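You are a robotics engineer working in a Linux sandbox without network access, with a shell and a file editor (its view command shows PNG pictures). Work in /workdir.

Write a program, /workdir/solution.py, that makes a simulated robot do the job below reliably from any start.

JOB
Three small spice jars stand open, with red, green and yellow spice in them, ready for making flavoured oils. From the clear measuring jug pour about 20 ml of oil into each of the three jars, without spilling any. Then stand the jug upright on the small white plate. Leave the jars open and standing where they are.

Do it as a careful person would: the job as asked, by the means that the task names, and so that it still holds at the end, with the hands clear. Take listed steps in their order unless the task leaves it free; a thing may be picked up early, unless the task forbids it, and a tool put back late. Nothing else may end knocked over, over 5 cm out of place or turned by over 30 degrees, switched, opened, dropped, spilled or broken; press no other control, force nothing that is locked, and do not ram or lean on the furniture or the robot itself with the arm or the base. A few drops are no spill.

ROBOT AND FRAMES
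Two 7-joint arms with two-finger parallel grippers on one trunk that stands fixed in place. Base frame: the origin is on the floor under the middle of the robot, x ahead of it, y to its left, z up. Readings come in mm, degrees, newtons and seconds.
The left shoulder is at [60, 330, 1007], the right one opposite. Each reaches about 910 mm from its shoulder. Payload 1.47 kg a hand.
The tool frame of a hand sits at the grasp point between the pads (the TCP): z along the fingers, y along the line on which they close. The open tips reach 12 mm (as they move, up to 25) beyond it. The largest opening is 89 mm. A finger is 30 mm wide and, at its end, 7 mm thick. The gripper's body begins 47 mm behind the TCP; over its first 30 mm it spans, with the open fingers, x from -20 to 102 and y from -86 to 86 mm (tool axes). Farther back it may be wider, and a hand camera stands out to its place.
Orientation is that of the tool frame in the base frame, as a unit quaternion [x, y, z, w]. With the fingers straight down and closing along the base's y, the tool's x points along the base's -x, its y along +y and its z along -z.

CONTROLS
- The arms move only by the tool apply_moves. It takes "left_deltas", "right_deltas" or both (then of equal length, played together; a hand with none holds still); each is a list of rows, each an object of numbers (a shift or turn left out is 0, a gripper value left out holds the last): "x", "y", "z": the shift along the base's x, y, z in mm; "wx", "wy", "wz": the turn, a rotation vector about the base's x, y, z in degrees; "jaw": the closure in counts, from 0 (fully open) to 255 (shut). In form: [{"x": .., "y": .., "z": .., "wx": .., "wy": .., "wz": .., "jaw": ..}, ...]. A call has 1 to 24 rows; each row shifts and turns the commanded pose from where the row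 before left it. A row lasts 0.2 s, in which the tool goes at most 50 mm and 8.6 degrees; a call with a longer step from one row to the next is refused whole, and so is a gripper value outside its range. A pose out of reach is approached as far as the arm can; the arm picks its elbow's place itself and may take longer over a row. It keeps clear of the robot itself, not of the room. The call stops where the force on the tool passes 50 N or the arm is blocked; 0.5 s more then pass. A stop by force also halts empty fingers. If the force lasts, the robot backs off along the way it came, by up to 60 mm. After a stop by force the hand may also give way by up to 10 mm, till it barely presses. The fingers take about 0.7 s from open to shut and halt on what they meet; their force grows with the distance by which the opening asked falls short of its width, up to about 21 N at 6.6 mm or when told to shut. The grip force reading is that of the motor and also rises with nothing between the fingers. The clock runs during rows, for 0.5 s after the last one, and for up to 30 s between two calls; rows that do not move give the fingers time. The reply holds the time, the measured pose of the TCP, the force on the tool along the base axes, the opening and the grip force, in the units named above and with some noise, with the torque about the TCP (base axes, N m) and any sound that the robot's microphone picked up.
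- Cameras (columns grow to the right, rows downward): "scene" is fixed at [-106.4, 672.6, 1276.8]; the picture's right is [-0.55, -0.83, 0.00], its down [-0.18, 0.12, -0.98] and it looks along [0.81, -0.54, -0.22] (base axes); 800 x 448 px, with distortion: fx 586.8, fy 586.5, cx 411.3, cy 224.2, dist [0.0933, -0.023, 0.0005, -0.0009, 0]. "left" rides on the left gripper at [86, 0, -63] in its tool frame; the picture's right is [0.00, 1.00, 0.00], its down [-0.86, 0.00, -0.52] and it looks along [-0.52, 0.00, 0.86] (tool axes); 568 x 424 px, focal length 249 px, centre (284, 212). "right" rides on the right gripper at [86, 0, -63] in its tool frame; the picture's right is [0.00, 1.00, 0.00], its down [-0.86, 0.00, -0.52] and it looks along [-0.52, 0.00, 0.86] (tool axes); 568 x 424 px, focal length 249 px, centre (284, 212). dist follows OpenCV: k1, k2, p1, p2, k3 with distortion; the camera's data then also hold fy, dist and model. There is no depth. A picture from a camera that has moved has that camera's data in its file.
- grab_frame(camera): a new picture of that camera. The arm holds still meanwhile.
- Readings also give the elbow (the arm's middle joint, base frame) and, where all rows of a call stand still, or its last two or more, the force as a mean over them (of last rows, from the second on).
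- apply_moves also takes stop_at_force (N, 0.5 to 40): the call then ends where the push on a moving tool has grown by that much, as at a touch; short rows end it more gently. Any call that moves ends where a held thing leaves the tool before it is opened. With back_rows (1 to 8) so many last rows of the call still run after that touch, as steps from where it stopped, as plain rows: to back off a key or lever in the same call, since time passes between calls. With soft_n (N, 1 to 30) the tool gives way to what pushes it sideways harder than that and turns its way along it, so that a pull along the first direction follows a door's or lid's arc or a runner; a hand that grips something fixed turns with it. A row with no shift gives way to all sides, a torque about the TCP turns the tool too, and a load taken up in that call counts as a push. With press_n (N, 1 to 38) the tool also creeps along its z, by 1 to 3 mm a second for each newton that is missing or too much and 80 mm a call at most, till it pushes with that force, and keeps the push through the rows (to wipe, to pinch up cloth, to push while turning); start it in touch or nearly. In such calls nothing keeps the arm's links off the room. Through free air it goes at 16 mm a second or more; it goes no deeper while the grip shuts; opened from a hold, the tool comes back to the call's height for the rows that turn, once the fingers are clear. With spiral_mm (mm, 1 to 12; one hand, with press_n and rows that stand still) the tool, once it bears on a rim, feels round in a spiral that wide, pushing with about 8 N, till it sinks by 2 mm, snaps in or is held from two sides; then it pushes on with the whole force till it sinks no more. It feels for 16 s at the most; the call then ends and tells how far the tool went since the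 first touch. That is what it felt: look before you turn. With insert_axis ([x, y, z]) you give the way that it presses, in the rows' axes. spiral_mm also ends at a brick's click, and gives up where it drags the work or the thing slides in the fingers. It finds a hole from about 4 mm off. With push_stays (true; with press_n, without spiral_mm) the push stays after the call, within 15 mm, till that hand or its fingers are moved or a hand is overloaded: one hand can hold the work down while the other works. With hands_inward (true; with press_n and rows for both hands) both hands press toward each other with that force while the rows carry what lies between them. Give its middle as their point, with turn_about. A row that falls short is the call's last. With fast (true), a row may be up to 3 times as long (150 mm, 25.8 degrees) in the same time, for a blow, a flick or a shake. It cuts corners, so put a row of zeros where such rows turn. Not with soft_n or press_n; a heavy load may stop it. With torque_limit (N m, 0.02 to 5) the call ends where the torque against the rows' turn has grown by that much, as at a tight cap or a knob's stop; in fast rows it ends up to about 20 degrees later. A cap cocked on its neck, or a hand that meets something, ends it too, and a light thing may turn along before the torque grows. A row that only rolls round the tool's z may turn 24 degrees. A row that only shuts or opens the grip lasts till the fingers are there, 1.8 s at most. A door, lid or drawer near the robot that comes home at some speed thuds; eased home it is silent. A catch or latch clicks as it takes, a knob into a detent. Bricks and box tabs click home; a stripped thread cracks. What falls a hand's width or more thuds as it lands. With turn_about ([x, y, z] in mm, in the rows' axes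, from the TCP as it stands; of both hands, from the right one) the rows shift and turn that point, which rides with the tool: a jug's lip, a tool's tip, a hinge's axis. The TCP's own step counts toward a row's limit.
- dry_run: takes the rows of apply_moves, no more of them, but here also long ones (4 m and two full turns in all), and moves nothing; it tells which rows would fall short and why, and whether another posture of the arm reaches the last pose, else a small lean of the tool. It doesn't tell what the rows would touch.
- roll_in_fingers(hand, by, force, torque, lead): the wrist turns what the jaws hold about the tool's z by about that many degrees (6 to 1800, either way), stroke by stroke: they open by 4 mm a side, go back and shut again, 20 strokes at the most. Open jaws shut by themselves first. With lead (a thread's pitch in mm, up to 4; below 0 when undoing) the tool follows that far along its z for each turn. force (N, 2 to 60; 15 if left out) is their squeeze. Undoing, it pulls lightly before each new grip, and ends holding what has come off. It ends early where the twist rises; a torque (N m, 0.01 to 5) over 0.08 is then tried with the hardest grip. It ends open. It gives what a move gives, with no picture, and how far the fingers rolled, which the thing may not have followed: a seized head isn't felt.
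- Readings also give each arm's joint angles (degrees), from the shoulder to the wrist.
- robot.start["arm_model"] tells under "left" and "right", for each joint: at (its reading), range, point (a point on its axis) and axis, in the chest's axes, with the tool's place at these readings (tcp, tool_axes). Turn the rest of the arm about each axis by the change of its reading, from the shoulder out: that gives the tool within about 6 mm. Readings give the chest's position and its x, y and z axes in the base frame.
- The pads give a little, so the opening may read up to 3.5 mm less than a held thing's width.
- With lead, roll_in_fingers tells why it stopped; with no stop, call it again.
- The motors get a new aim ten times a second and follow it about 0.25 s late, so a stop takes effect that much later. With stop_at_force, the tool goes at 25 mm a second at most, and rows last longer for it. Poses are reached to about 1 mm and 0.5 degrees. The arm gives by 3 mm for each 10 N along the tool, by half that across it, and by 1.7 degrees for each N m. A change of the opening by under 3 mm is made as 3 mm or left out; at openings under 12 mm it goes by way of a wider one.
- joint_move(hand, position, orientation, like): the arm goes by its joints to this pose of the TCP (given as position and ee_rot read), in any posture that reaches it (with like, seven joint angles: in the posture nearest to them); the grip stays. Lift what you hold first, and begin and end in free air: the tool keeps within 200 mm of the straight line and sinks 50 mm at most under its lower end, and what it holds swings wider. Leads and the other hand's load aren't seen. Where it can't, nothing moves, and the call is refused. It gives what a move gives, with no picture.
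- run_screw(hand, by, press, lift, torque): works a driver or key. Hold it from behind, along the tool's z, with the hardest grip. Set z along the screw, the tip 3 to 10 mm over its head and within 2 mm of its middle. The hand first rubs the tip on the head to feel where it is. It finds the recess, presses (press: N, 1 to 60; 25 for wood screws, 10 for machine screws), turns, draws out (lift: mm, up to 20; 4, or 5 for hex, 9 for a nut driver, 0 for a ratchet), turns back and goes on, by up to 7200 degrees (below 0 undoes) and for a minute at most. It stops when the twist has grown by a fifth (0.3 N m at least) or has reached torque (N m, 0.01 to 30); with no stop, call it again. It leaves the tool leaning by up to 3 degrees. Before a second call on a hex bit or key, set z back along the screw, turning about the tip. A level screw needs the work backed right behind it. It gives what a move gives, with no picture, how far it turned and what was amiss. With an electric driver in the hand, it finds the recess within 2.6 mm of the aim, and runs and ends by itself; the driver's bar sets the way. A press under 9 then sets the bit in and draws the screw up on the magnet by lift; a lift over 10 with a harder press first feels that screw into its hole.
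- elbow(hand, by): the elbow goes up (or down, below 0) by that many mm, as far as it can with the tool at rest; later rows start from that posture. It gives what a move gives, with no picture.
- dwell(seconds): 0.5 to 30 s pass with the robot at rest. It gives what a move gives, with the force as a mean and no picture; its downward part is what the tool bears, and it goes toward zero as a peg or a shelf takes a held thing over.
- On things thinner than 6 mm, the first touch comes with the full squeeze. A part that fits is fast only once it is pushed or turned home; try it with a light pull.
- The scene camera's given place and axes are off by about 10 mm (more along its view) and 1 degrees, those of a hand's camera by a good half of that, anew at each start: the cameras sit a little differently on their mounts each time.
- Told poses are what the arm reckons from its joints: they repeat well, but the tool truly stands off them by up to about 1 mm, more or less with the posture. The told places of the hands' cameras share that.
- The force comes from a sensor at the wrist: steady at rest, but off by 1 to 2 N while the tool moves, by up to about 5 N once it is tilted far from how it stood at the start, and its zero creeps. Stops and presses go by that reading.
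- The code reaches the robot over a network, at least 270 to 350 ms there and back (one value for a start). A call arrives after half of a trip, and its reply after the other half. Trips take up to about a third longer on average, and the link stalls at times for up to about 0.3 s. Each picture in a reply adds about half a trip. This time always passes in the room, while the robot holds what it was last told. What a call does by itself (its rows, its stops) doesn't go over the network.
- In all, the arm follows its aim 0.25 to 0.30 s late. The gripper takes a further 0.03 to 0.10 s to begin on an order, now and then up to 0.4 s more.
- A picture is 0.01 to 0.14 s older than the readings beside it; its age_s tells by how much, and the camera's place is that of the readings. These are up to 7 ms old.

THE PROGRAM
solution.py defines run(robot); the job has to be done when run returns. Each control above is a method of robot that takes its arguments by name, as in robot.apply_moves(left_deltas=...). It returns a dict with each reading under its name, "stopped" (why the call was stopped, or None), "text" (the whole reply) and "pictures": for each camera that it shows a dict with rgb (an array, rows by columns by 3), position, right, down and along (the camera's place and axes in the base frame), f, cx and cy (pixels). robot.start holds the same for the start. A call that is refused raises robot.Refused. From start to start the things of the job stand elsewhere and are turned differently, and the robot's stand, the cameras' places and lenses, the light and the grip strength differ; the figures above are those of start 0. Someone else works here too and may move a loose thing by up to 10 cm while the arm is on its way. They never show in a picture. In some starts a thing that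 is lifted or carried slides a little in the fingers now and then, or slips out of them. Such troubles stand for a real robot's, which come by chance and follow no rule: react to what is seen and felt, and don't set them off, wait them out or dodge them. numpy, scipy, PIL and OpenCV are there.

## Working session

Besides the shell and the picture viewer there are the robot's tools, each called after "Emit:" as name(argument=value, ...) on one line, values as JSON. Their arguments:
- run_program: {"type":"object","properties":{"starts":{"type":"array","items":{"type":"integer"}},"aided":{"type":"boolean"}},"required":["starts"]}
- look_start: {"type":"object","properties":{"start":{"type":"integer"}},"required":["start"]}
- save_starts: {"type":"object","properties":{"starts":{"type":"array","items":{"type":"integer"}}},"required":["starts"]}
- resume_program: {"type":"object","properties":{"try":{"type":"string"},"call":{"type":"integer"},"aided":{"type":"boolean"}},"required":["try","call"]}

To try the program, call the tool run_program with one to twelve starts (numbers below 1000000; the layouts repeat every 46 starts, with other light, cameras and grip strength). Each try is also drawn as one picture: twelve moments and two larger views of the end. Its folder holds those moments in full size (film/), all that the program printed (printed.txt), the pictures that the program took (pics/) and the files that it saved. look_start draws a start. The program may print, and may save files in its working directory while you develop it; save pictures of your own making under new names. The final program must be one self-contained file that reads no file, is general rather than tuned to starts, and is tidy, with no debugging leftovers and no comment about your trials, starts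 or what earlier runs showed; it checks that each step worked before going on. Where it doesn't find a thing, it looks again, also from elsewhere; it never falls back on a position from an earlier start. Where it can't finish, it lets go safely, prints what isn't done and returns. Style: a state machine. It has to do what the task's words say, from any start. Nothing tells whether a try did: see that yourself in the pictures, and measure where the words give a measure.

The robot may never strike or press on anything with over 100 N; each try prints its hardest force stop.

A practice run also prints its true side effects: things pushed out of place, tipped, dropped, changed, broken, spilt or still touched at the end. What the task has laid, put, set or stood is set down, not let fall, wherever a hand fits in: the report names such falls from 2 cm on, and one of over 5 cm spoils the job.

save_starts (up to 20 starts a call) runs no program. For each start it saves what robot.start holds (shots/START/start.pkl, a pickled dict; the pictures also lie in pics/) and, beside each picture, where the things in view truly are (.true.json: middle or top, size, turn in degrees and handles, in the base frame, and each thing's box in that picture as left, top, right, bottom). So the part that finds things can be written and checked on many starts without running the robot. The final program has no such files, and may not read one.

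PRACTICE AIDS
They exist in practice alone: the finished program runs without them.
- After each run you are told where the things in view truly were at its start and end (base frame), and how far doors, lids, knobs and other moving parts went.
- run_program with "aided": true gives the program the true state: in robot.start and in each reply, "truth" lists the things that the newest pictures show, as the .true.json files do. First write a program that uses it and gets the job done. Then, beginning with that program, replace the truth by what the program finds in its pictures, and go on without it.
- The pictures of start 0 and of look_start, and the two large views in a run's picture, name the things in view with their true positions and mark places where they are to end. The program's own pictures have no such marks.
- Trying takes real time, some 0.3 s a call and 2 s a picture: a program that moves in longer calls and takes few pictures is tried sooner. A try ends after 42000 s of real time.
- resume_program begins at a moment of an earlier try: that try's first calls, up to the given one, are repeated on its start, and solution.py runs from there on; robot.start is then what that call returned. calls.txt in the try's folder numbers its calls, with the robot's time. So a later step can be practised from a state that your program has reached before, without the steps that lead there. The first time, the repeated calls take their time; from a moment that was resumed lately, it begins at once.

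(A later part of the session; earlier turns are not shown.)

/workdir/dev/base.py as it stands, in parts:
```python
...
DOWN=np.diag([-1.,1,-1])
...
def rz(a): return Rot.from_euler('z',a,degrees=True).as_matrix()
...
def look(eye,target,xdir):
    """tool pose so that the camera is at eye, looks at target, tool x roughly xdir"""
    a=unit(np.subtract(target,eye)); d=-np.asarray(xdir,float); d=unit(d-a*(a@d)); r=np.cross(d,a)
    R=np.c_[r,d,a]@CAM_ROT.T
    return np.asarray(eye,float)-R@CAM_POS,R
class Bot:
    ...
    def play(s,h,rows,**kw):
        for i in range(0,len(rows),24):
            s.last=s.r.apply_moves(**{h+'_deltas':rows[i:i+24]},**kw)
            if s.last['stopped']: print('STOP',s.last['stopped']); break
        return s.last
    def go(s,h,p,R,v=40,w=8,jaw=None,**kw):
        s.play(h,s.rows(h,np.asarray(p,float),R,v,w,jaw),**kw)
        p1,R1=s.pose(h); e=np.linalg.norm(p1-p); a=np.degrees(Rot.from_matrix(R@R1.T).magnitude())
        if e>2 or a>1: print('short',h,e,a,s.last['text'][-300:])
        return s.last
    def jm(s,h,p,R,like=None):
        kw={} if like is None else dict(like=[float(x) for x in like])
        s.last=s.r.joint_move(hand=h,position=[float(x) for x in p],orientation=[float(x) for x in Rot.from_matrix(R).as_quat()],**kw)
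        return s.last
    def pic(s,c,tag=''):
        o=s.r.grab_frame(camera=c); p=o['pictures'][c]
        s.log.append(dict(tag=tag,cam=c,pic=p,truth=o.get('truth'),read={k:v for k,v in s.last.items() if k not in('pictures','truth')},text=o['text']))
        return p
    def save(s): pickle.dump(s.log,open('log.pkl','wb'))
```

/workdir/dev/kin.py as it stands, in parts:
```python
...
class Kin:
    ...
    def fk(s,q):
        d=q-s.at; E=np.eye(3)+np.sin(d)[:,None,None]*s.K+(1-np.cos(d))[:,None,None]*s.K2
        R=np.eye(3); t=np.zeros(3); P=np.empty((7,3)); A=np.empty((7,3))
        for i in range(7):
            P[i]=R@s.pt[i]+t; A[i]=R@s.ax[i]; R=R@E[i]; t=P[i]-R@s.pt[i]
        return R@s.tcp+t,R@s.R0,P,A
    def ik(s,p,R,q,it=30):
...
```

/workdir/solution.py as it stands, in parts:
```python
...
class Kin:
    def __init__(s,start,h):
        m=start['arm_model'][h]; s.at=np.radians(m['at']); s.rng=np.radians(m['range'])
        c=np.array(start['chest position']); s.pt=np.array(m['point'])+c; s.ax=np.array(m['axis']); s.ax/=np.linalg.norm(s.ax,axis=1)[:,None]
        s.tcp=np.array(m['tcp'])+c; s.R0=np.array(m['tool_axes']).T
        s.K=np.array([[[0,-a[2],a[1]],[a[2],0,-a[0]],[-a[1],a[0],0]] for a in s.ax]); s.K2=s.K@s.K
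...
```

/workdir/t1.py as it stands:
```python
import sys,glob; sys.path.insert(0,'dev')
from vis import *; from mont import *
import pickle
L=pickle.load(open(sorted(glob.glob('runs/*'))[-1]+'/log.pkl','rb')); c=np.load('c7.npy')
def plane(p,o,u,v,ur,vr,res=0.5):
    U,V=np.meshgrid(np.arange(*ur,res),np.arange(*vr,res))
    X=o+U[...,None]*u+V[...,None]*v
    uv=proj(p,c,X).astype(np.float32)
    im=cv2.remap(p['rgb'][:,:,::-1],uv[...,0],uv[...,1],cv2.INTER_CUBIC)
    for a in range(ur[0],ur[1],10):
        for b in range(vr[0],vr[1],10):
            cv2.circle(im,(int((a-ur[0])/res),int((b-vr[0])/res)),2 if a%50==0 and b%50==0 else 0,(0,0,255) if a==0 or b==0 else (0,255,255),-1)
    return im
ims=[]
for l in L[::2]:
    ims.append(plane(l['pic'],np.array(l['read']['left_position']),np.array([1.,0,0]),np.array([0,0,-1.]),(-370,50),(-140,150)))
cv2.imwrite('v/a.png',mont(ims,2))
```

Emit:
run_program(starts=[7], aided=true)

```text
start 7: the program crashed; ended at 2 s after 2 calls; force stops 0; side effects: none; picture: runs/013_start7/film.png
truly, at the start (base frame, mm): measuring jug middle [559.0, 371.0, 982.0], turned 115.0 degrees; spice jar middle [490.0, 171.0, 960.0], turned 155.0 degrees; spice jar middle [664.0, 57.0, 960.0], turned -154.0 degrees; spice jar middle [773.0, -42.0, 960.0], turned -170.0 degrees; side plate middle [821.0, 362.0, 920.0], turned -174.0 degrees
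truly, at the end (base frame, mm): measuring jug middle [559.0, 371.0, 982.0], turned 115.0 degrees; spice jar middle [490.0, 171.0, 960.0], turned 155.0 degrees; spice jar middle [664.0, 57.0, 960.0], turned -154.0 degrees; spice jar middle [773.0, -42.0, 960.0], turned -170.0 degrees; side plate middle [821.0, 362.0, 920.0], turned -174.0 degrees
True 2.3 1.6; Traceback (most recent call last):
  File "<frozen runpy>", line 203, in _run_module_as_main
  File "<frozen runpy>", line 88, in _run_code
  File "solution.py", line 76, in run
    hop('left',p,R,[10,-20,0,120,0,-20,0])
    ~~~^^^^^^^^^^^^^^^^^^^^^^^^^^^^^^^^^^^
  File "solution.py", line 74, in hop
    qq=q0+(q-q0)*k/n; t=b.last['time']; b.jm(h,*K.fk(qq)[:2],np.degrees(qq)); print(ok,np.abs(np.degrees(qq)-b.last[h+'_joint angles']).max().round(1),round(b.last['time']-t,1),end='; ')
                                        ~~~~^^^^^^^^^^^^^^^^^^^^^^^^^^^^^^^^
  File "solution.py", line 38, in jm
    s.last=s.r.joint_move(hand=h,position=[float(x) for x in p],orientation=[float(x) for x in Rot.from_matrix(R).as_quat()],**kw)
           ~~~~~~~~~~~~~~^^^^^^^^^^^^^^^^^^^^^^^^^^^^^^^^^^^^^^^^^^^^^^^^^^^^^^^^^^^^^^^^^^^^^^^^^^^^^^^^^^^^^^^^^^^^^^^^^^^^^^^^^
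           ~~~~~~~~~~~~^^
Refused: it found no way there; nothing moved
```

```bash
cd /workdir; rm v/a.png; python3 t1.py
```

```text
Traceback (most recent call last):
  File "/workdir/t1.py", line 4, in <module>
    L=pickle.load(open(sorted(glob.glob('runs/*'))[-1]+'/log.pkl','rb')); c=np.load('c7.npy')
                  ~~~~^^^^^^^^^^^^^^^^^^^^^^^^^^^^^^^^^^^^^^^^^^^^^^^^^
FileNotFoundError: [Errno 2] No such file or directory: 'runs/013_start7/log.pkl'
```

View /workdir/v/a.png

```text
The path /workdir/v/a.png does not exist. Please provide a valid path.
```

```bash
cd /workdir; python3 -c "
import sys,pickle; sys.path.insert(0,'dev')
from kin import *
np.set_printoptions(precision=1,suppress=True,linewidth=200)
st=pickle.load(open('shots/7/start.pkl','rb')); K=Kin(st,'left'); KR=Kin(st,'right')
R=np.array([[0,0,1.],[0,-1,0],[1,0,0]]); p=np.array([680,250,1270.])
q,ok=K.ik(p,R,np.radians([10,-20,0,120,0,-20,0]),100); q0=K.at; n=int(np.abs(q-q0).max()/0.6)+1
print(KR.tcp,KR.pt[3:])
for k in range(n+1):
    qq=q0+(q-q0)*k/n; f=K.fk(qq); print(np.degrees(qq),f[0],f[1][:,2],f[2][4],f[2][6])
"
```

```text
[ 319.1  -30.  1220.9] [[  64.  -320.8 1304.5]
 [ 268.9  -86.9 1467.7]
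 [ 268.9  -86.9 1467.7]
 [ 319.1  -29.9 1370.7]]
[ 104.4  -39.6  -33.4   80.3  -27.6  130.8 -121.4] [ 308.   242.  1290.1] [ 0. -0. -1.] [ 268.3  307.  1536.9] [ 307.9  242.1 1439.9]
[  79.7  -31.6  -19.5   87.9  -15.5   98.  -102.9] [ 314.7  109.4 1331.4] [ 0.3 -0.3 -0.9] [ 208.8  241.1 1526.8] [ 273.9  154.2 1468.4]
[ 55.1 -23.7  -5.5  95.6  -3.3  65.2 -84.3] [ 371.8   -3.6 1345.9] [ 0.5 -0.5 -0.7] [ 223.5  163.4 1475.6] [ 303.6   71.8 1455.9]
[ 30.4 -15.8   8.4 103.3   8.8  32.4 -65.7] [ 485.7  -38.5 1336.5] [ 0.6 -0.6 -0.5] [ 293.8  124.4 1394.3] [ 390.1   49.4 1411.2]
[  5.8  -7.8  22.3 111.   20.9  -0.4 -47.2] [ 616.1   49.4 1311.3] [ 0.9 -0.4 -0.2] [ 376.8  145.4 1298. ] [ 486.3  115.6 1345.9]
[-18.9   0.1  36.2 118.6  33.1 -33.2 -28.6] [ 679.8  250.4 1269.7] [ 1.  0. -0.] [ 432.9  213.8 1203.3] [ 530.   250.3 1269.9]
```

```bash
cd /workdir; mkdir -p src; cat > src/p0_head.py <<'E'
"""Pour 20 ml of oil from the measuring jug into each spice jar, then stand the jug on the plate.

One hand holds the jug by its handle while the other hand's camera watches the spout. The tilt at
which the oil starts to run tells how much is in the jug, and the jug's shape tells how much
further it has to tilt to give one dose. Lengths are in mm and poses are 4 x 4 matrices.
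"""
from collections import namedtuple

import cv2
import numpy as np
from numpy.linalg import inv, norm
from scipy import ndimage
from scipy.optimize import brentq, least_squares, minimize
from scipy.sparse.csgraph import dijkstra
from scipy.spatial.transform import Rotation


# ---------------------------------------------------------------------------------- geometry

def unit(v):
    v = np.asarray(v, float)
    return v / norm(v, axis=-1, keepdims=True)


def pose(position=(0, 0, 0), axes=np.eye(3)):
    result = np.eye(4)
    result[:3, :3], result[:3, 3] = axes, position
    return result


def shift(x=0.0, y=0.0, z=0.0):
    return pose((x, y, z))


def turn(x=0.0, y=0.0, z=0.0):
    """The turn by a rotation vector in degrees."""
    return pose(axes=Rotation.from_rotvec([x, y, z], degrees=True).as_matrix())


def placed(frame, points):
    return np.asarray(points, float) @ frame[:3, :3].T + frame[:3, 3]


def step_between(a, b):
    """The shift and the rotation vector (degrees) from pose a to pose b, along the base's axes."""
    spin = Rotation.from_matrix(b[:3, :3] @ a[:3, :3].T).as_rotvec(degrees=True)
    return b[:3, 3] - a[:3, 3], spin


def ring(radius, z, count):
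    angle = np.arange(count) * 2 * np.pi / count
    return np.c_[radius * np.cos(angle), radius * np.sin(angle), np.full(count, float(z))]


def tilt_of(frame):
    return np.degrees(np.arccos(np.clip(frame[..., 2, 2], -1, 1)))


def yaw_of(frame):
    """The heading of a frame that may be tilted about its own y."""
    return np.degrees(np.arctan2(-frame[..., 0, 1], frame[..., 1, 1]))


def upright(frame):
    return shift(*frame[:3, 3]) @ turn(z=yaw_of(frame))


E
cat > src/p1_shapes.py <<'E'
# ------------------------------------------------------------------------ shapes of the things

# Balls (x, y, z, radius) round the hand, in the tool frame.
HAND_BALLS = np.array([
    [0, 0, 8, 24], [0, 0, -20, 28], [0, 30, -55, 28], [0, -30, -55, 28], [0, 22, -100, 45],
    [0, -22, -100, 45], [0, 0, -145, 50], [0, 0, -195, 52], [0, 0, -245, 60],
    [86, 0, -65, 32], [55, 0, -100, 25], [-60, 0, -110, 35]], float)


E
cat > src/p2_arm.py <<'E'
# ------------------------------------------------------------------- kinematics and free ways

class Arm:
    """The kinematics of one arm, worked out for many postures (rows of radians) at once."""

    JOINT_EASE = np.array([1, 1, 0.4, 1, 1, 1, 1])
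    WRIST_SEEDS = np.radians([[0, 30], [0, -35], [80, 65], [-80, 65], [70, -55], [-70, -55]])

    def __init__(self, start, hand):
        model, chest = start["arm_model"][hand], np.array(start["chest position"])
        self.home = np.radians(model["at"])
        self.low, self.high = np.radians(np.array(model["range"]) + [5, -5]).T
        self.points, self.axes = np.array(model["point"]) + chest, unit(model["axis"])
        tool_axes = Rotation.from_matrix(np.array(model["tool_axes"]).T).as_matrix()
        self.tool = pose(np.array(model["tcp"]) + chest, tool_axes)
        self.cross = np.cross(np.eye(3), self.axes[:, None])
        self.shoulder = self.points[0]
        self.low[3] = np.radians(36)  # the elbow stays bent

    def forward(self, q):
        """The tool's poses, and a point on each joint's axis with that axis."""
        angle = (np.atleast_2d(q) - self.home)[..., None, None]
        turns = (np.eye(3) + np.sin(angle) * self.cross
                 + (1 - np.cos(angle)) * (self.cross @ self.cross))
        frame = np.tile(np.eye(4), (len(turns), 1, 1))
        points, axes = np.empty((2, len(turns), 7, 3))
        rot, origin = frame[:, :3, :3], frame[:, :3, 3]
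        for i in range(7):
            points[:, i], axes[:, i] = rot @ self.points[i] + origin, rot @ self.axes[i]
            rot = rot @ turns[:, i]
            origin = points[:, i] - rot @ self.points[i]
        frame[:, :3, :3], frame[:, :3, 3] = rot, origin
        return frame @ self.tool, points, axes

    def solve(self, goals, seeds, rounds=40, ease=np.ones(7), wrap=False):
        """Postures near the seeds that put the tool at the goals, and which of them do."""
        q, done = np.array(seeds, float), np.zeros(len(seeds), bool)
        for _ in range(rounds):
            busy = np.flatnonzero(~done)
            if not len(busy):
                break
            tool, points, axes = self.forward(q[busy])
            lack = goals[busy, :3, :3] @ tool[:, :3, :3].transpose(0, 2, 1)
            sine = (lack - lack.transpose(0, 2, 1))[:, [2, 0, 1], [1, 2, 0]] / 2
            size = norm(sine, axis=1) + 1e-12
            spin = np.arctan2(size, (np.trace(lack, axis1=1, axis2=2) - 1) / 2) / size
            error = np.c_[(goals[busy, :3, 3] - tool[:, :3, 3]) / 300, sine * spin[:, None]]
            done[busy] = np.abs(error).max(1) < 2e-3
            lever = np.cross(axes, tool[:, None, :3, 3] - points) / 300
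            jacobian = np.concatenate([lever, axes], 2) * ease[:, None]
            square = jacobian.transpose(0, 2, 1) @ jacobian + 2e-3 * np.eye(6)
            change = (jacobian @ np.linalg.solve(square, error[..., None]))[..., 0] * ease
            q[busy] += change / np.maximum(1, np.abs(change).max(1, keepdims=True) / 0.4)
            if wrap:
                q[:, 6] = np.where(np.abs(q[:, 6]) > np.pi, -q[:, 6], q[:, 6])
            q = np.clip(q, self.low, self.high)
        return q, done

    def postures(self, goals):
        """Elbow-up postures for the goals: the goal's index for each, and the posture."""
        goals = np.asarray(goals)
        index = np.repeat(np.arange(len(goals)), len(self.WRIST_SEEDS))
        goals = goals[index]
        wrist = goals[:, :3, 3] - 247 * goals[:, :3, 2] - self.shoulder
        seeds = np.tile(np.radians([0, 0, 0, 105, 0, 0, 0]), (len(index), 1))
        seeds[:, 0] = np.arctan2(wrist[:, 1], np.maximum(wrist[:, 0], 80)) * self.axes[0, 2]
        seeds[:, 4:6] = np.resize(self.WRIST_SEEDS, (len(index), 2))
        tool, _, axes = self.forward(seeds)
        have, want = tool[:, :3, 0], goals[:, :3, 0]
        seeds[:, 6] = np.arctan2((np.cross(have, want) * axes[:, 6]).sum(1), (have * want).sum(1))
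        near = norm(wrist, axis=1) < 730
        q, done = self.solve(goals[near], seeds[near], 30, self.JOINT_EASE, wrap=True)
        index, q = index[near][done], q[done]
        distinct = np.unique(np.c_[index, np.round(q / 0.6)], axis=0, return_index=True)[1]
        return index[distinct], q[distinct]

    def balls(self, q, on_tool):
        """Centres and radii of balls round the links (the first 9) and round what the tool bears."""
        tool, points, _ = self.forward(q)
        shoulder, upper, elbow, wrist = points[:, [0, 2, 3, 4]].transpose(1, 0, 2)
        links = [shoulder - [0, 0, 130], shoulder, (shoulder + upper) / 2, elbow]
        links += [elbow + (wrist - elbow) * part for part in (0.25, 0.45, 0.63, 0.8, 1)]
        borne = on_tool[:, :3] @ tool[:, :3, :3].transpose(0, 2, 1) + tool[:, None, :3, 3]
        radii = np.r_[80, 105, 85, 105, 90, 75, 72, 75, 82, on_tool[:, 3]]
        return np.concatenate([np.stack(links, 1), borne], 1), radii


class Space:
    """What one arm, with the balls on its tool, has to keep clear of."""

    MAST = np.array([[-20, 0, z, 85] for z in range(800, 1600, 100)], float)

    def __init__(self, arm, on_tool, distance, other_arm=np.empty((0, 4))):
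        self.arm, self.on_tool, self.distance = arm, on_tool, distance
        self.fixed = np.r_[self.MAST, other_arm]

    def clearance(self, q):
        centres, radii = self.arm.balls(q, self.on_tool)
        gap = self.distance(centres)
        squares = ((centres ** 2).sum(2)[..., None] + (self.fixed[:, :3] ** 2).sum(1)
                   - 2 * centres @ self.fixed[:, :3].T)
        gap = np.minimum(gap, (np.sqrt(np.abs(squares)) - self.fixed[:, 3]).min(2))
        own = norm(centres[:, 9:, None] - centres[:, None, :5], axis=3) - radii[:5]
        gap[:, 9:] = np.minimum(gap[:, 9:], own.min(2))
        return (gap - radii)[:, 2:].min(1)

    def follow(self, q, strokes):
        """Follow each stroke (a row of tool poses) from its posture: last postures, least gaps."""
        least = np.full(len(q), np.inf)
        for goals in np.asarray(strokes).reshape(len(q), -1, 4, 4).transpose(1, 0, 2, 3):
            before = q
            q, done = self.arm.solve(goals, q, 12)
            smooth = np.abs(q - before).max(1) < 0.9
            least = np.where(done & smooth, np.minimum(least, self.clearance(q)), -np.inf)
        return q, least

    def route(self, start, goal, grip=None, margin=25.0, samples=300, seed=0):
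        """Postures joined by free straight ways, or None. With a grip, the jug stays upright."""
        floor = np.minimum(margin, self.clearance([start, goal]) - 4)

        def free(a, b, need_a, need_b):
            part = np.linspace(0, 1, int(np.abs(b - a).max() / 0.04) + 2)
            q = a + part[:, None] * (b - a)
            if grip is not None and tilt_of(self.arm.forward(q)[0] @ inv(grip)).max() > 20:
                return False
            return (self.clearance(q) >= min(need_a, need_b)).all()

        if free(start, goal, *floor):
            return [start, goal]
        rng = np.random.default_rng(seed)
        spread = rng.uniform(0.1, 0.9, (samples, 1)) * [1, 0.7, 0.7, 0.7, 1, 1, 1]
        q = start + rng.uniform(-0.1, 1.1, (samples, 1)).clip(0, 1) * (goal - start)
        q = np.clip(q + rng.normal(size=(samples, 7)) * spread, self.arm.low, self.arm.high)
        if grip is not None:
            level = np.array([upright(jug) for jug in self.arm.forward(q)[0] @ inv(grip)]) @ grip
            ends = self.arm.forward([start, goal])[0][:, 2, 3]
            level[:, 2, 3] = level[:, 2, 3].clip(ends.min(), ends.max() + 200)
            q, done = self.arm.solve(level, q, 20)
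            q = q[done]
        nodes = np.r_[[start, goal], q[self.clearance(q) > margin + 10]]
        need = np.r_[floor, np.full(len(nodes) - 2, margin)]
        weight = [1.5, 1.5, 1, 1, 0.7, 0.7, 0.5]
        cost = norm((nodes[:, None] - nodes) * weight, axis=2) ** 1.5 + 0.5
        checked = set()
        for _ in range(700):
            before = dijkstra(cost, indices=1, return_predecessors=True)[1]
            if before[0] < 0:
                break
            path = [0]
            while path[-1] != 1:
                path.append(before[path[-1]])
            for a, b in zip(path, path[1:]):
                if (a, b) not in checked and not free(nodes[a], nodes[b], need[a], need[b]):
                    cost[a, b] = cost[b, a] = np.inf
                checked.add((a, b))
            if np.isfinite(cost[path[:-1], path[1:]]).all():
                return list(nodes[path])
        return None


E
cat > dev/e6.py <<'E'
def run(robot):
    b=Bot(robot); KK={h:Arm(robot.start,h) for h in('left','right')}
    def hop(h,p,R):
        o='left' if h=='right' else 'right'; K=KK[h]; c,r=KK[o].balls(np.radians(b.last[o+'_joint angles']),HAND_BALLS)
        S=Space(K,HAND_BALLS,lambda P:np.minimum(np.maximum(P[...,2]-1100,250-P[...,0]),780-P[...,0]),np.c_[c[0],r])
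        i,Q=K.postures([pose(p,R)]); q0=np.radians(b.last[h+'_joint angles']); print(np.degrees(Q).round(),S.clearance(Q))
        q=Q[np.argmin(np.abs(Q[:,[2,4,6]]).sum(1))]
        path=S.route(q0,q)
        for q0,q in zip(path,path[1:]):
          n=int(np.abs(q-q0).max()/0.6)+1
          for k in range(1,n+1):
            qq=q0+(q-q0)*k/n; t=b.last['time']; T=K.forward(qq)[0][0]; b.jm(h,T[:3,3],T[:3,:3],np.degrees(qq)); print(np.abs(np.degrees(qq)-b.last[h+'_joint angles']).max().round(1),round(b.last['time']-t,1),end='; ')
    R=np.array([[0,0,1.],[0,-1,0],[1,0,0]]); p=np.array([680,250,1270.])
    hop('right',*look([540,-90,1290],[540,250,1270],[0,0,1]))
    hop('left',p,R)
    for roll,jaw in ((0,175),(90,175),(90,0),(90,255)):
        b.go('left',p,R@rz(roll),jaw=jaw); b.play('left',[{'jaw':jaw}]); b.pic('right'); b.pic('left')
    b.save()
E
cat src/p0* src/p1* src/p2* dev/base.py dev/e6.py | sed 's/^def unit(v): v=.*//' > solution.py
python3 -c "
from solution import *
np.set_printoptions(precision=1,suppress=True,linewidth=200)
st=pickle.load(open('shots/7/start.pkl','rb'))
for h in('left','right'):
    A=Arm(st,h); print(A.forward(np.zeros(7))[2][0].tolist().__repr__()[:0],A.forward(np.zeros(7))[2][0].ravel(),A.forward(np.radians(st[h+'_joint angles']))[0][0,:3,3],st[h+'_position'])
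    t=time.time(); i,q=A.postures([pose(*look([540,-90,1290],[540,250,1270],[0,0,1]))]*300); print(time.time()-t,np.degrees(q[i==0]))
"
```

```text
 [ 0.  0. -1. -0.  1.  0. -0. -0. -1. -0.  1. -0. -0. -0. -1. -0.  1. -0. -0. -0. -1.] [ 308.1  241.9 1290. ] [308.0, 242.1, 1290.3]
0.006682395935058594 []
 [ 0.  0.  1.  0.  1.  0. -0.  0.  1.  0.  1. -0.  0.  0.  1.  0.  1. -0.  0.  0.  1.] [ 319.1  -30.2 1220.4] [319.1, -29.8, 1220.8]
0.11937952041625977 [[  13.2    9.3   -0.1  113.6  120.2   94.9 -124.8]
 [  25.7    9.5  -13.5  113.8  121.7   96.5 -124. ]]
```

Emit:
run_program(starts=[7], aided=true)

```text
start 7: the program crashed; ended at 5 s after 4 calls; force stops 0; side effects: none; picture: runs/014_start7/film.png
truly, at the start (base frame, mm): measuring jug middle [559.0, 371.0, 982.0], turned 115.0 degrees; spice jar middle [490.0, 171.0, 960.0], turned 155.0 degrees; spice jar middle [664.0, 57.0, 960.0], turned -154.0 degrees; spice jar middle [773.0, -42.0, 960.0], turned -170.0 degrees; side plate middle [821.0, 362.0, 920.0], turned -174.0 degrees
truly, at the end (base frame, mm): measuring jug middle [559.0, 371.0, 982.0], turned 115.0 degrees; spice jar middle [490.0, 171.0, 960.0], turned 155.0 degrees; spice jar middle [664.0, 57.0, 960.0], turned -154.0 degrees; spice jar middle [773.0, -42.0, 960.0], turned -170.0 degrees; side plate middle [821.0, 362.0, 920.0], turned -174.0 degrees
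[[  13.    9.   -0.  114.  120.   95. -125.]
 [  26.   10.  -14.  114.  122.   97. -124.]] [-30.95225741 -30.95225472]
4.8 1.5; 8.2 1.7; 1.0 1.7; Traceback (most recent call last):
  File "<frozen runpy>", line 203, in _run_module_as_main
  File "<frozen runpy>", line 88, in _run_code
  File "solution.py", line 294, in run
    hop('right',*look([540,-90,1290],[540,250,1270],[0,0,1]))
    ~~~^^^^^^^^^^^^^^^^^^^^^^^^^^^^^^^^^^^^^^^^^^^^^^^^^^^^^^
  File "solution.py", line 292, in hop
    qq=q0+(q-q0)*k/n; t=b.last['time']; T=K.forward(qq)[0][0]; b.jm(h,T[:3,3],T[:3,:3],np.degrees(qq)); print(np.abs(np.degrees(qq)-b.last[h+'_joint angles']).max().round(1),round(b.last['time']-t,1),end='; ')
                                                               ~~~~^^^^^^^^^^^^^^^^^^^^^^^^^^^^^^^^^^^
  File "solution.py", line 274, in jm
    s.last=s.r.joint_move(hand=h,position=[float(x) for x in p],orientation=[float(x) for x in Rot.from_matrix(R).as_quat()],**kw)
           ~~~~~~~~~~~~~~^^^^^^^^^^^^^^^^^^^^^^^^^^^^^^^^^^^^^^^^^^^^^^^^^^^^^^^^^^^^^^^^^^^^^^^^^^^^^^^^^^^^^^^^^^^^^^^^^^^^^^^^^
           ~~~~~~~~~~~~^^
Refused: it found no way there; nothing moved
```

```bash
cd /workdir; rm -f v/a.png; python3 t1.py
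```

```text
Traceback (most recent call last):
  File "/workdir/t1.py", line 4, in <module>
    L=pickle.load(open(sorted(glob.glob('runs/*'))[-1]+'/log.pkl','rb')); c=np.load('c7.npy')
                  ~~~~^^^^^^^^^^^^^^^^^^^^^^^^^^^^^^^^^^^^^^^^^^^^^^^^^
FileNotFoundError: [Errno 2] No such file or directory: 'runs/014_start7/log.pkl'
```

View /workdir/v/a.png

```text
The path /workdir/v/a.png does not exist. Please provide a valid path.
```

```bash
cd /workdir; python3 - <<'E'
s=open('dev/e6.py').read()
s=s.replace("""    hop('right',*look([540,-90,1290],[540,250,1270],[0,0,1]))
    hop('left',p,R)
""","""    hop('right',*look([450,-350,1350],[520,-350,910],[1,0,0]))
    hop('left',p,R)
    hop('right',*look([540,-90,1290],[540,250,1270],[0,0,1]))
""").replace("print(np.degrees(Q).round(),S.clearance(Q))","print(S.clearance(Q))")
open('dev/e6.py','w').write(s)
E
cat src/p0* src/p1* src/p2* dev/base.py dev/e6.py | sed 's/^def unit(v): v=.*//' > solution.py
```

```text
(no output)
```

Emit:
run_program(starts=[7], aided=true)

```text
start 7: the program crashed; ended at 25 s after 13 calls; force stops 0; side effects: none; picture: runs/015_start7/film.png
truly, at the start (base frame, mm): measuring jug middle [559.0, 371.0, 982.0], turned 115.0 degrees; spice jar middle [490.0, 171.0, 960.0], turned 155.0 degrees; spice jar middle [664.0, 57.0, 960.0], turned -154.0 degrees; spice jar middle [773.0, -42.0, 960.0], turned -170.0 degrees; side plate middle [821.0, 362.0, 920.0], turned -174.0 degrees
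truly, at the end (base frame, mm): measuring jug middle [559.0, 371.0, 982.0], turned 115.0 degrees; spice jar middle [490.0, 171.0, 960.0], turned 155.0 degrees; spice jar middle [664.0, 57.0, 960.0], turned -154.0 degrees; spice jar middle [773.0, -42.0, 960.0], turned -170.0 degrees; side plate middle [821.0, 362.0, 920.0], turned -174.0 degrees; lid middle [910.0, 32.0, 1177.0], turned -100.0 degrees; bag of flour middle [900.0, 172.0, 1004.0], turned -84.0 degrees; sunflower oil bottle middle [910.0, 32.0, 1046.0], turned -100.0 degrees; clean steel grinder jar middle [762.0, -249.0, 969.0], turned -110.0 degrees; lid middle [470.0, -350.0, 919.0], turned -90.0 degrees
truly, parts that move: top back counter drawer slides from 0 (shut) to 475 (open) mm: 0 at the start, 0 to 0 on the way, 0 at the end
[116.25828209]
0.3 1.6; 1.4 1.6; 1.0 1.7; 0.2 1.8; [68.00000706 21.27822861 21.40089054 21.27938046]
2.6 1.7; 2.1 1.7; 114.9 3.4; 0.8 3.5; 10.7 2.5; [-30.95225741 -30.95225472]
0.9 1.7; 0.9 1.6; 2.8 1.7; Traceback (most recent call last):
  File "<frozen runpy>", line 203, in _run_module_as_main
  File "<frozen runpy>", line 88, in _run_code
  File "solution.py", line 296, in run
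    hop('right',*look([540,-90,1290],[540,250,1270],[0,0,1]))
    ~~~^^^^^^^^^^^^^^^^^^^^^^^^^^^^^^^^^^^^^^^^^^^^^^^^^^^^^^
  File "solution.py", line 292, in hop
    qq=q0+(q-q0)*k/n; t=b.last['time']; T=K.forward(qq)[0][0]; b.jm(h,T[:3,3],T[:3,:3],np.degrees(qq)); print(np.abs(np.degrees(qq)-b.last[h+'_joint angles']).max().round(1),round(b.last['time']-t,1),end='; ')
                                                               ~~~~^^^^^^^^^^^^^^^^^^^^^^^^^^^^^^^^^^^
  File "solution.py", line 274, in jm
    s.last=s.r.joint_move(hand=h,position=[float(x) for x in p],orientation=[float(x) for x in Rot.from_matrix(R).as_quat()],**kw)
           ~~~~~~~~~~~~~~^^^^^^^^^^^^^^^^^^^^^^^^^^^^^^^^^^^^^^^^^^^^^^^^^^^^^^^^^^^^^^^^^^^^^^^^^^^^^^^^^^^^^^^^^^^^^^^^^^^^^^^^^
           ~~~~~~~~~~~~^^
Refused: it found no way there; nothing moved
```

```bash
cd /workdir; rm -f v/a.png; python3 t1.py
```

```text
Traceback (most recent call last):
  File "/workdir/t1.py", line 4, in <module>
    L=pickle.load(open(sorted(glob.glob('runs/*'))[-1]+'/log.pkl','rb')); c=np.load('c7.npy')
                  ~~~~^^^^^^^^^^^^^^^^^^^^^^^^^^^^^^^^^^^^^^^^^^^^^^^^^
FileNotFoundError: [Errno 2] No such file or directory: 'runs/015_start7/log.pkl'
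```

View /workdir/v/a.png

```text
The path /workdir/v/a.png does not exist. Please provide a valid path.
```

```bash
cd /workdir
cat > dev/e7.py <<'E'
def line(a,b):
    d,w=step_between(a,b); n=int(max(norm(d)/40,norm(w)/8))+1
    return [shift(*(a[:3,3]+d*k/n))@turn(*(w*k/n))@pose(axes=a[:3,:3]) for k in range(1,n+1)]
def run(robot):
    b=Bot(robot); KK={h:Arm(robot.start,h) for h in('left','right')}; rng=np.random.default_rng(0); D=[]
    def space(h):
        o='left' if h=='right' else 'right'; c,r=KK[o].balls(np.radians(b.last[o+'_joint angles']),HAND_BALLS)
        return Space(KK[h],HAND_BALLS,lambda P:np.minimum(np.maximum(P[...,2]-1070,250-P[...,0]),760-P[...,0]),np.c_[c[0],r])
    def mv(h,T,check=True):
        T0=pose(*b.pose(h)); q0=np.radians(b.last[h+'_joint angles']); L=line(T0,T)
        q,c=space(h).follow(q0[None],[L])
        if c[0]<20 and check: return False
        t=b.last['time']; b.go(h,T[:3,3],T[:3,:3]); q1=np.radians(b.last[h+'_joint angles']); D.append((h,q0,L,q1,b.last['time']-t)); return True
    print(mv('right',pose([400,-380,1250],rz(-100)@DOWN)),mv('right',pose(*look([450,-380,1350],[520,-380,910],[1,0,0]))))
    print(mv('left',pose([400,330,1250],rz(100)@DOWN)),mv('left',pose(*look([450,330,1350],[520,330,910],[1,0,0]))))
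    R=np.array([[0,0,1.],[0,-1,0],[1,0,0]]); p=np.array([680,250,1230.])
    print(mv('left',pose(p,R)),mv('right',pose(*look([540,-90,1310],[540,250,1200],[0,0,1]))))
    for roll,jaw in ((-13,175),(77,175),(77,0),(77,255)):
        b.go('left',p,R@rz(roll),jaw=jaw); b.play('left',[{'jaw':jaw}]); b.pic('right'); b.pic('left')
    b.save()
    mv('right',pose(*look([450,-420,1350],[520,-420,910],[1,0,0])))
    n=0
    for k in range(400):
        T=shift(rng.uniform(350,720),rng.uniform(-100,480),rng.uniform(1150,1330))@turn(z=rng.uniform(-130,100))@turn(y=rng.uniform(0,70))@pose(axes=R)@turn(z=rng.choice([0,0,70,-70]))
        n+=mv('left',T)
        if n>=40: break
    pickle.dump(D,open('D.pkl','wb'))
E
cat src/p0* src/p1* src/p2* dev/base.py dev/e7.py | sed 's/^def unit(v): v=.*//' > solution.py
```

```text
(no output)
```

Emit:
run_program(starts=[7], aided=true)

```text
start 7: the program ran to its end; ended at 161 s after 62 calls; force stops 0; side effects: none; picture: runs/016_start7/film.png
truly, at the start (base frame, mm): measuring jug middle [559.0, 371.0, 982.0], turned 115.0 degrees; spice jar middle [490.0, 171.0, 960.0], turned 155.0 degrees; spice jar middle [664.0, 57.0, 960.0], turned -154.0 degrees; spice jar middle [773.0, -42.0, 960.0], turned -170.0 degrees; side plate middle [821.0, 362.0, 920.0], turned -174.0 degrees
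truly, at the end (base frame, mm): measuring jug middle [559.0, 371.0, 982.0], turned 115.0 degrees; spice jar middle [490.0, 171.0, 960.0], turned 155.0 degrees; spice jar middle [664.0, 57.0, 960.0], turned -154.0 degrees; spice jar middle [773.0, -42.0, 960.0], turned -170.0 degrees; side plate middle [821.0, 362.0, 920.0], turned -174.0 degrees; lid middle [470.0, -410.0, 919.0], turned -90.0 degrees; lid middle [470.0, -350.0, 919.0], turned -90.0 degrees; lid middle [530.0, -380.0, 919.0], turned -90.0 degrees
True True
True True
short left 2.3895606290696123 0.16208130496294998 .7
right_finger_force: 0.1
right_joint angles: [-7.3, -45.2, -2.5, 125.0, 5.2, 60.7, -10.8]
right_elbow: [-110.0, -311.1, 1250.9]
left joints allow a turn about the tool's z of: [330.0, -30.0]
chest position: [-0.2, -0.1, 1007.0]
chest axes: [[1.0, 0.0, 0.0002], [0.0, 1.0, 0.0], [-0.0002, 0.0, 1.0]]
True False
short left 2.2226110770892014 0.23957257231225879 idth: 88.7
right_finger_force: 0.1
right_joint angles: [-7.3, -45.1, -2.5, 124.9, 5.2, 60.7, -10.8]
right_elbow: [-110.0, -311.1, 1250.9]
left joints allow a turn about the tool's z of: [340.0, -10.0]
chest position: [0.0, -0.1, 1007.0]
chest axes: [[1.0, 0.0, 0.0], [0.0, 1.0, 0.0], [0.0, 0.0, 1.0]]
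short left 2.4967886379657016 0.14051364364844215 t_finger_force: 0.1
right_joint angles: [-7.2, -44.1, -7.6, 124.4, 4.7, 60.1, -15.6]
right_elbow: [-105.9, -316.1, 1254.0]
left joints allow a turn about the tool's z of: [150.0, -190.0]
chest position: [0.2, -0.1, 1007.0]
chest axes: [[1.0, 0.0, -0.0002], [0.0, 1.0, 0.0001], [0.0002, -0.0001, 1.0]]
short left 2.228383988768621 0.4299441111912273 idth: 88.7
right_finger_force: 0.0
right_joint angles: [-7.2, -44.1, -7.6, 124.4, 4.7, 60.1, -15.6]
right_elbow: [-105.9, -316.1, 1254.0]
left joints allow a turn about the tool's z of: [80.0, -260.0]
chest position: [0.0, -0.1, 1007.0]
chest axes: [[1.0, 0.0, 0.0], [0.0, 1.0, 0.0], [0.0, 0.0, 1.0]]
```

```bash
cd /workdir; rm -f v/a.png; python3 t1.py; cat > t2.py <<'E'
from solution import *
import glob
np.set_printoptions(precision=0,suppress=True,linewidth=200)
st=pickle.load(open('shots/7/start.pkl','rb')); A={h:Arm(st,h) for h in('left','right')}
D=pickle.load(open(sorted(glob.glob('runs/*/D.pkl'))[-1],'rb'))
for h,q0,L,q1,t in D[:30]:
    q=q0[None]
    for T in L: q,ok=A[h].solve(T[None],q,12)
    print(h[0],len(L),round(t-len(L)*.2,1),np.degrees(q1),np.degrees(q1-q[0]))
E
python3 t2.py
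```

```text
r 13 0.7 [ 15. -16. -17.  84.  -5. 111. -83.] [-1.  0.  0.  0.  0. -0. -0.]
r 11 0.9 [ -7. -45.  -2. 125.   5.  61. -11.] [-0.  0.  0. -0.  0.  0. -0.]
l 13 0.8 [ 74. -29. -44.  84. -22. 116. -56.] [-1.  1.  0. -0.  0. -0. -1.]
l 12 0.9 [ 39. -51. -19. 124. -31.  68.  25.] [ 0. -0. -0.  0. -0. -0.  1.]
l 7 1.4 [  24.   -6.  -17.  109. -151.   16.  150.] [ 1. -0. -1. -0.  0. -0. -1.]
r 2 1.8 [ -7. -44.  -8. 124.   5.  60. -16.] [ 0. -0. -0.  0.  0. -0. -0.]
l 17 1.0 [ 11.  10. -14.  60.  16.  94.  29.] [-0. -0.  0.  0. -0. -0. -0.]
l 8 1.0 [ 25. -20. -27. 117.  77.  39. -23.] [ 5. -1. -4.  0. -2. -2.  1.]
l 10 0.9 [ 22.  -1. -10.  89.   4.  64.  -7.] [-1. -0.  0. -0.  0.  0. -0.]
l 12 0.9 [-15. -51.  28. 148.   1.  15.  92.] [-1. -0.  1. -0.  2.  0. -1.]
l 16 1.0 [ 74. -19. -26. 106.   3.  50. -16.] [-1.  0.  0. -0.  0.  0. -0.]
l 13 0.8 [ 88. -43. -83.  70.   4. 122. -23.] [ 0. -2.  3.  1. -2. -1.  2.]
l 10 0.9 [ 32. -31. -46. 108.  13.  62.  19.] [ 0. -0. -0. -0.  0.  0.  0.]
l 15 0.9 [-37. -20.  65. 104. -68. 118.  97.] [ 1.  1. -0. -0. -1.  1.  0.]
l 12 1.2 [ -6. -23.  53. 110. -26.  55. 135.] [-1. -1.  1.  0.  1. -0. -1.]
l 9 0.9 [ 6.  4. -1. 86. 18. 63. 35.] [-3. -0.  3. -0. -0. -0.  0.]
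l 11 0.9 [  6.   5.   1.  57.  37. 125. -23.] [-0. -0.  0.  1. -0. -0. -0.]
l 7 1.0 [-14.  13.  -6.  43.  38. 134. -96.] [-1.  0.  1.  0.  0.  0.  0.]
l 5 0.9 [ -18.  -13.  -11.   98.   58.  119. -101.] [ 0. -0. -0.  0. -0. -0.  0.]
l 9 1.0 [   1.   -1.   28.   84.   21.   62. -102.] [ 3.  1. -3. -1. -1.  1.  1.]
l 7 1.2 [-17.  22.  16.  48.  48. 121. -89.] [-0. -1. -0.  1.  0. -0. -1.]
l 15 0.9 [-15.   4.  38.  78. -27.  62.  36.] [ 2. -0. -2.  0.  0. -0.  0.]
l 9 1.0 [-23. -30.  -2. 106.  19.  99.  -6.] [ 1. -0. -0.  0. -0. -0.  0.]
l 12 1.2 [-35.  -2.  50. 106. -78.  65.  29.] [ 2.  0. -2. -0.  0.  0. -0.]
l 18 1.1 [  20.    2.  -26.   88.   61.  108. -100.] [ 1. -0. -1.  0.  0.  0. -0.]
l 18 1.0 [-12.  -3.  11.  97. -18.  58.  37.] [ 0.  0. -0. -0. -0.  0.  0.]
l 6 0.9 [ -6.  12.  14.  70. -42.  87.   4.] [ 0.  0. -1. -0.  0.  0. -0.]
l 14 0.9 [-39.  15.  11.  69.  54. 134. -40.] [ 1. -0. -1.  0.  0. -0. -0.]
l 10 1.0 [-16.   0.  27.  74.  -2.  72.   3.] [ 1.  0. -1. -0.  0.  0. -0.]
l 9 1.6 [  7.  -5.  19. 103.  81.  40. -87.] [ 2. -0. -1.  0.  0. -1. -0.]
```

View /workdir/v/a.png

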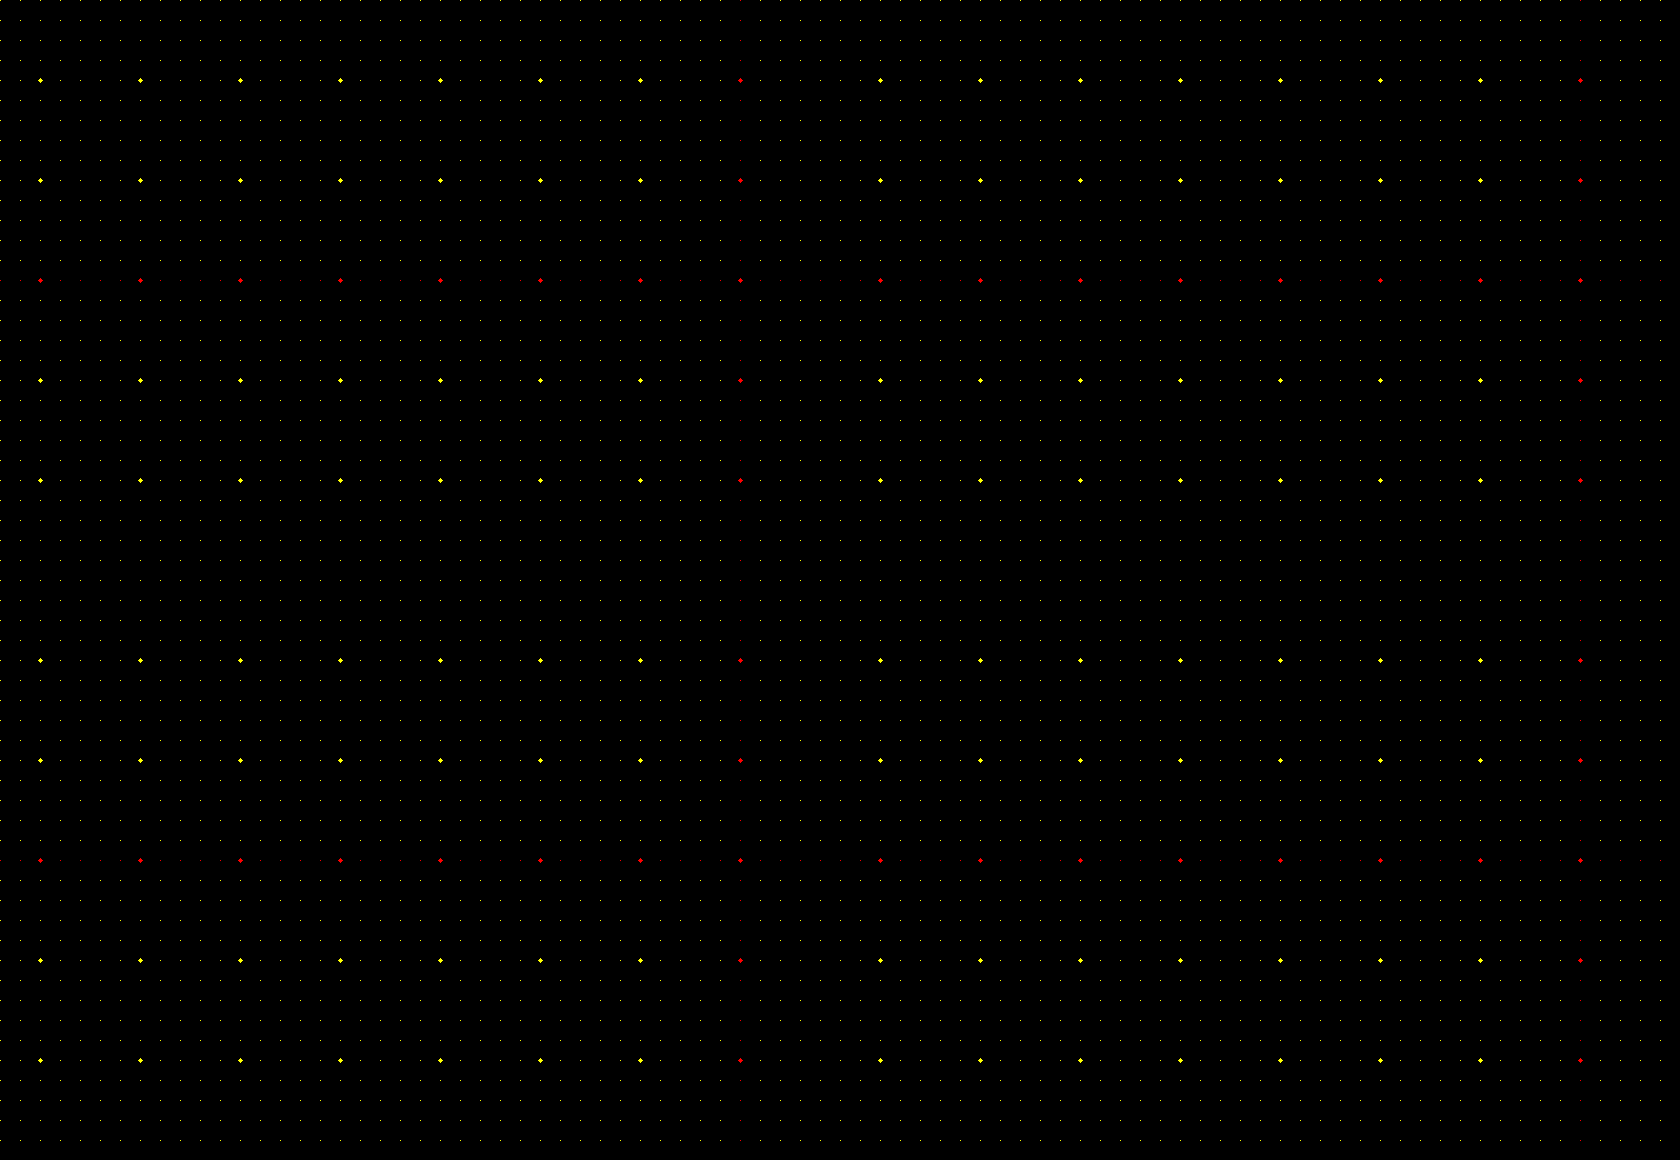

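```bash
cd /workdir
sed -i 's/look(\[540,-90,1310\],\[540,250,1200\]/look([530,-30,1398],[530,250,1230]/; s/((-13,175),(77,175),(77,0),(77,255))/((-31,175),(59,175),(59,0),(59,255))/; s/range(400)/range(0)/; s/D.pkl/D2.pkl/' dev/e7.py
sed -i "s/print(mv('left',pose(p,R)),/print(mv('left',pose([560,330,1230],R)),mv('left',pose([680,330,1230],R)),/; s/p=np.array(\[680,250,1230.\])/p=np.array([680,300,1230.])/; s/\[530,-30,1398\],\[530,250,1230\]/[530,20,1398],[530,300,1230]/" dev/e7.py
sed -i "s/if e>2 or a>1: print('short',h,e,a,s.last\['text'\]\[-300:\])/if e>4 or a>2: print('short',h,e,a)/" dev/base.py
sed -i 's/np.array(\[0,0,-1.\])/np.array([0,-.515,-.857])/' t1.py
cat src/p0* src/p1* src/p2* dev/base.py dev/e7.py | sed 's/^def unit(v): v=.*//' > solution.py
```

```text
(no output)
```

Emit:
run_program(starts=[7], aided=true)

```text
start 7: the program ran to its end; ended at 40 s after 22 calls; force stops 0; side effects: none; picture: runs/017_start7/film.png
truly, at the start (base frame, mm): measuring jug middle [559.0, 371.0, 982.0], turned 115.0 degrees; spice jar middle [490.0, 171.0, 960.0], turned 155.0 degrees; spice jar middle [664.0, 57.0, 960.0], turned -154.0 degrees; spice jar middle [773.0, -42.0, 960.0], turned -170.0 degrees; side plate middle [821.0, 362.0, 920.0], turned -174.0 degrees
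truly, at the end (base frame, mm): measuring jug middle [559.0, 371.0, 982.0], turned 115.0 degrees; spice jar middle [490.0, 171.0, 960.0], turned 155.0 degrees; spice jar middle [664.0, 57.0, 960.0], turned -154.0 degrees; spice jar middle [773.0, -42.0, 960.0], turned -170.0 degrees; side plate middle [821.0, 362.0, 920.0], turned -174.0 degrees; lid middle [470.0, -410.0, 919.0], turned -90.0 degrees; lid middle [470.0, -350.0, 919.0], turned -90.0 degrees; lid middle [530.0, -380.0, 919.0], turned -90.0 degrees; bag of flour middle [900.0, 172.0, 1004.0], turned -84.0 degrees; lid middle [910.0, 32.0, 1177.0], turned -100.0 degrees; sunflower oil bottle middle [910.0, 32.0, 1046.0], turned -100.0 degrees
True True
True True
False False True
```

```bash
cd /workdir; rm -f v/a.png; python3 t1.py
```

```text
(no output)
```

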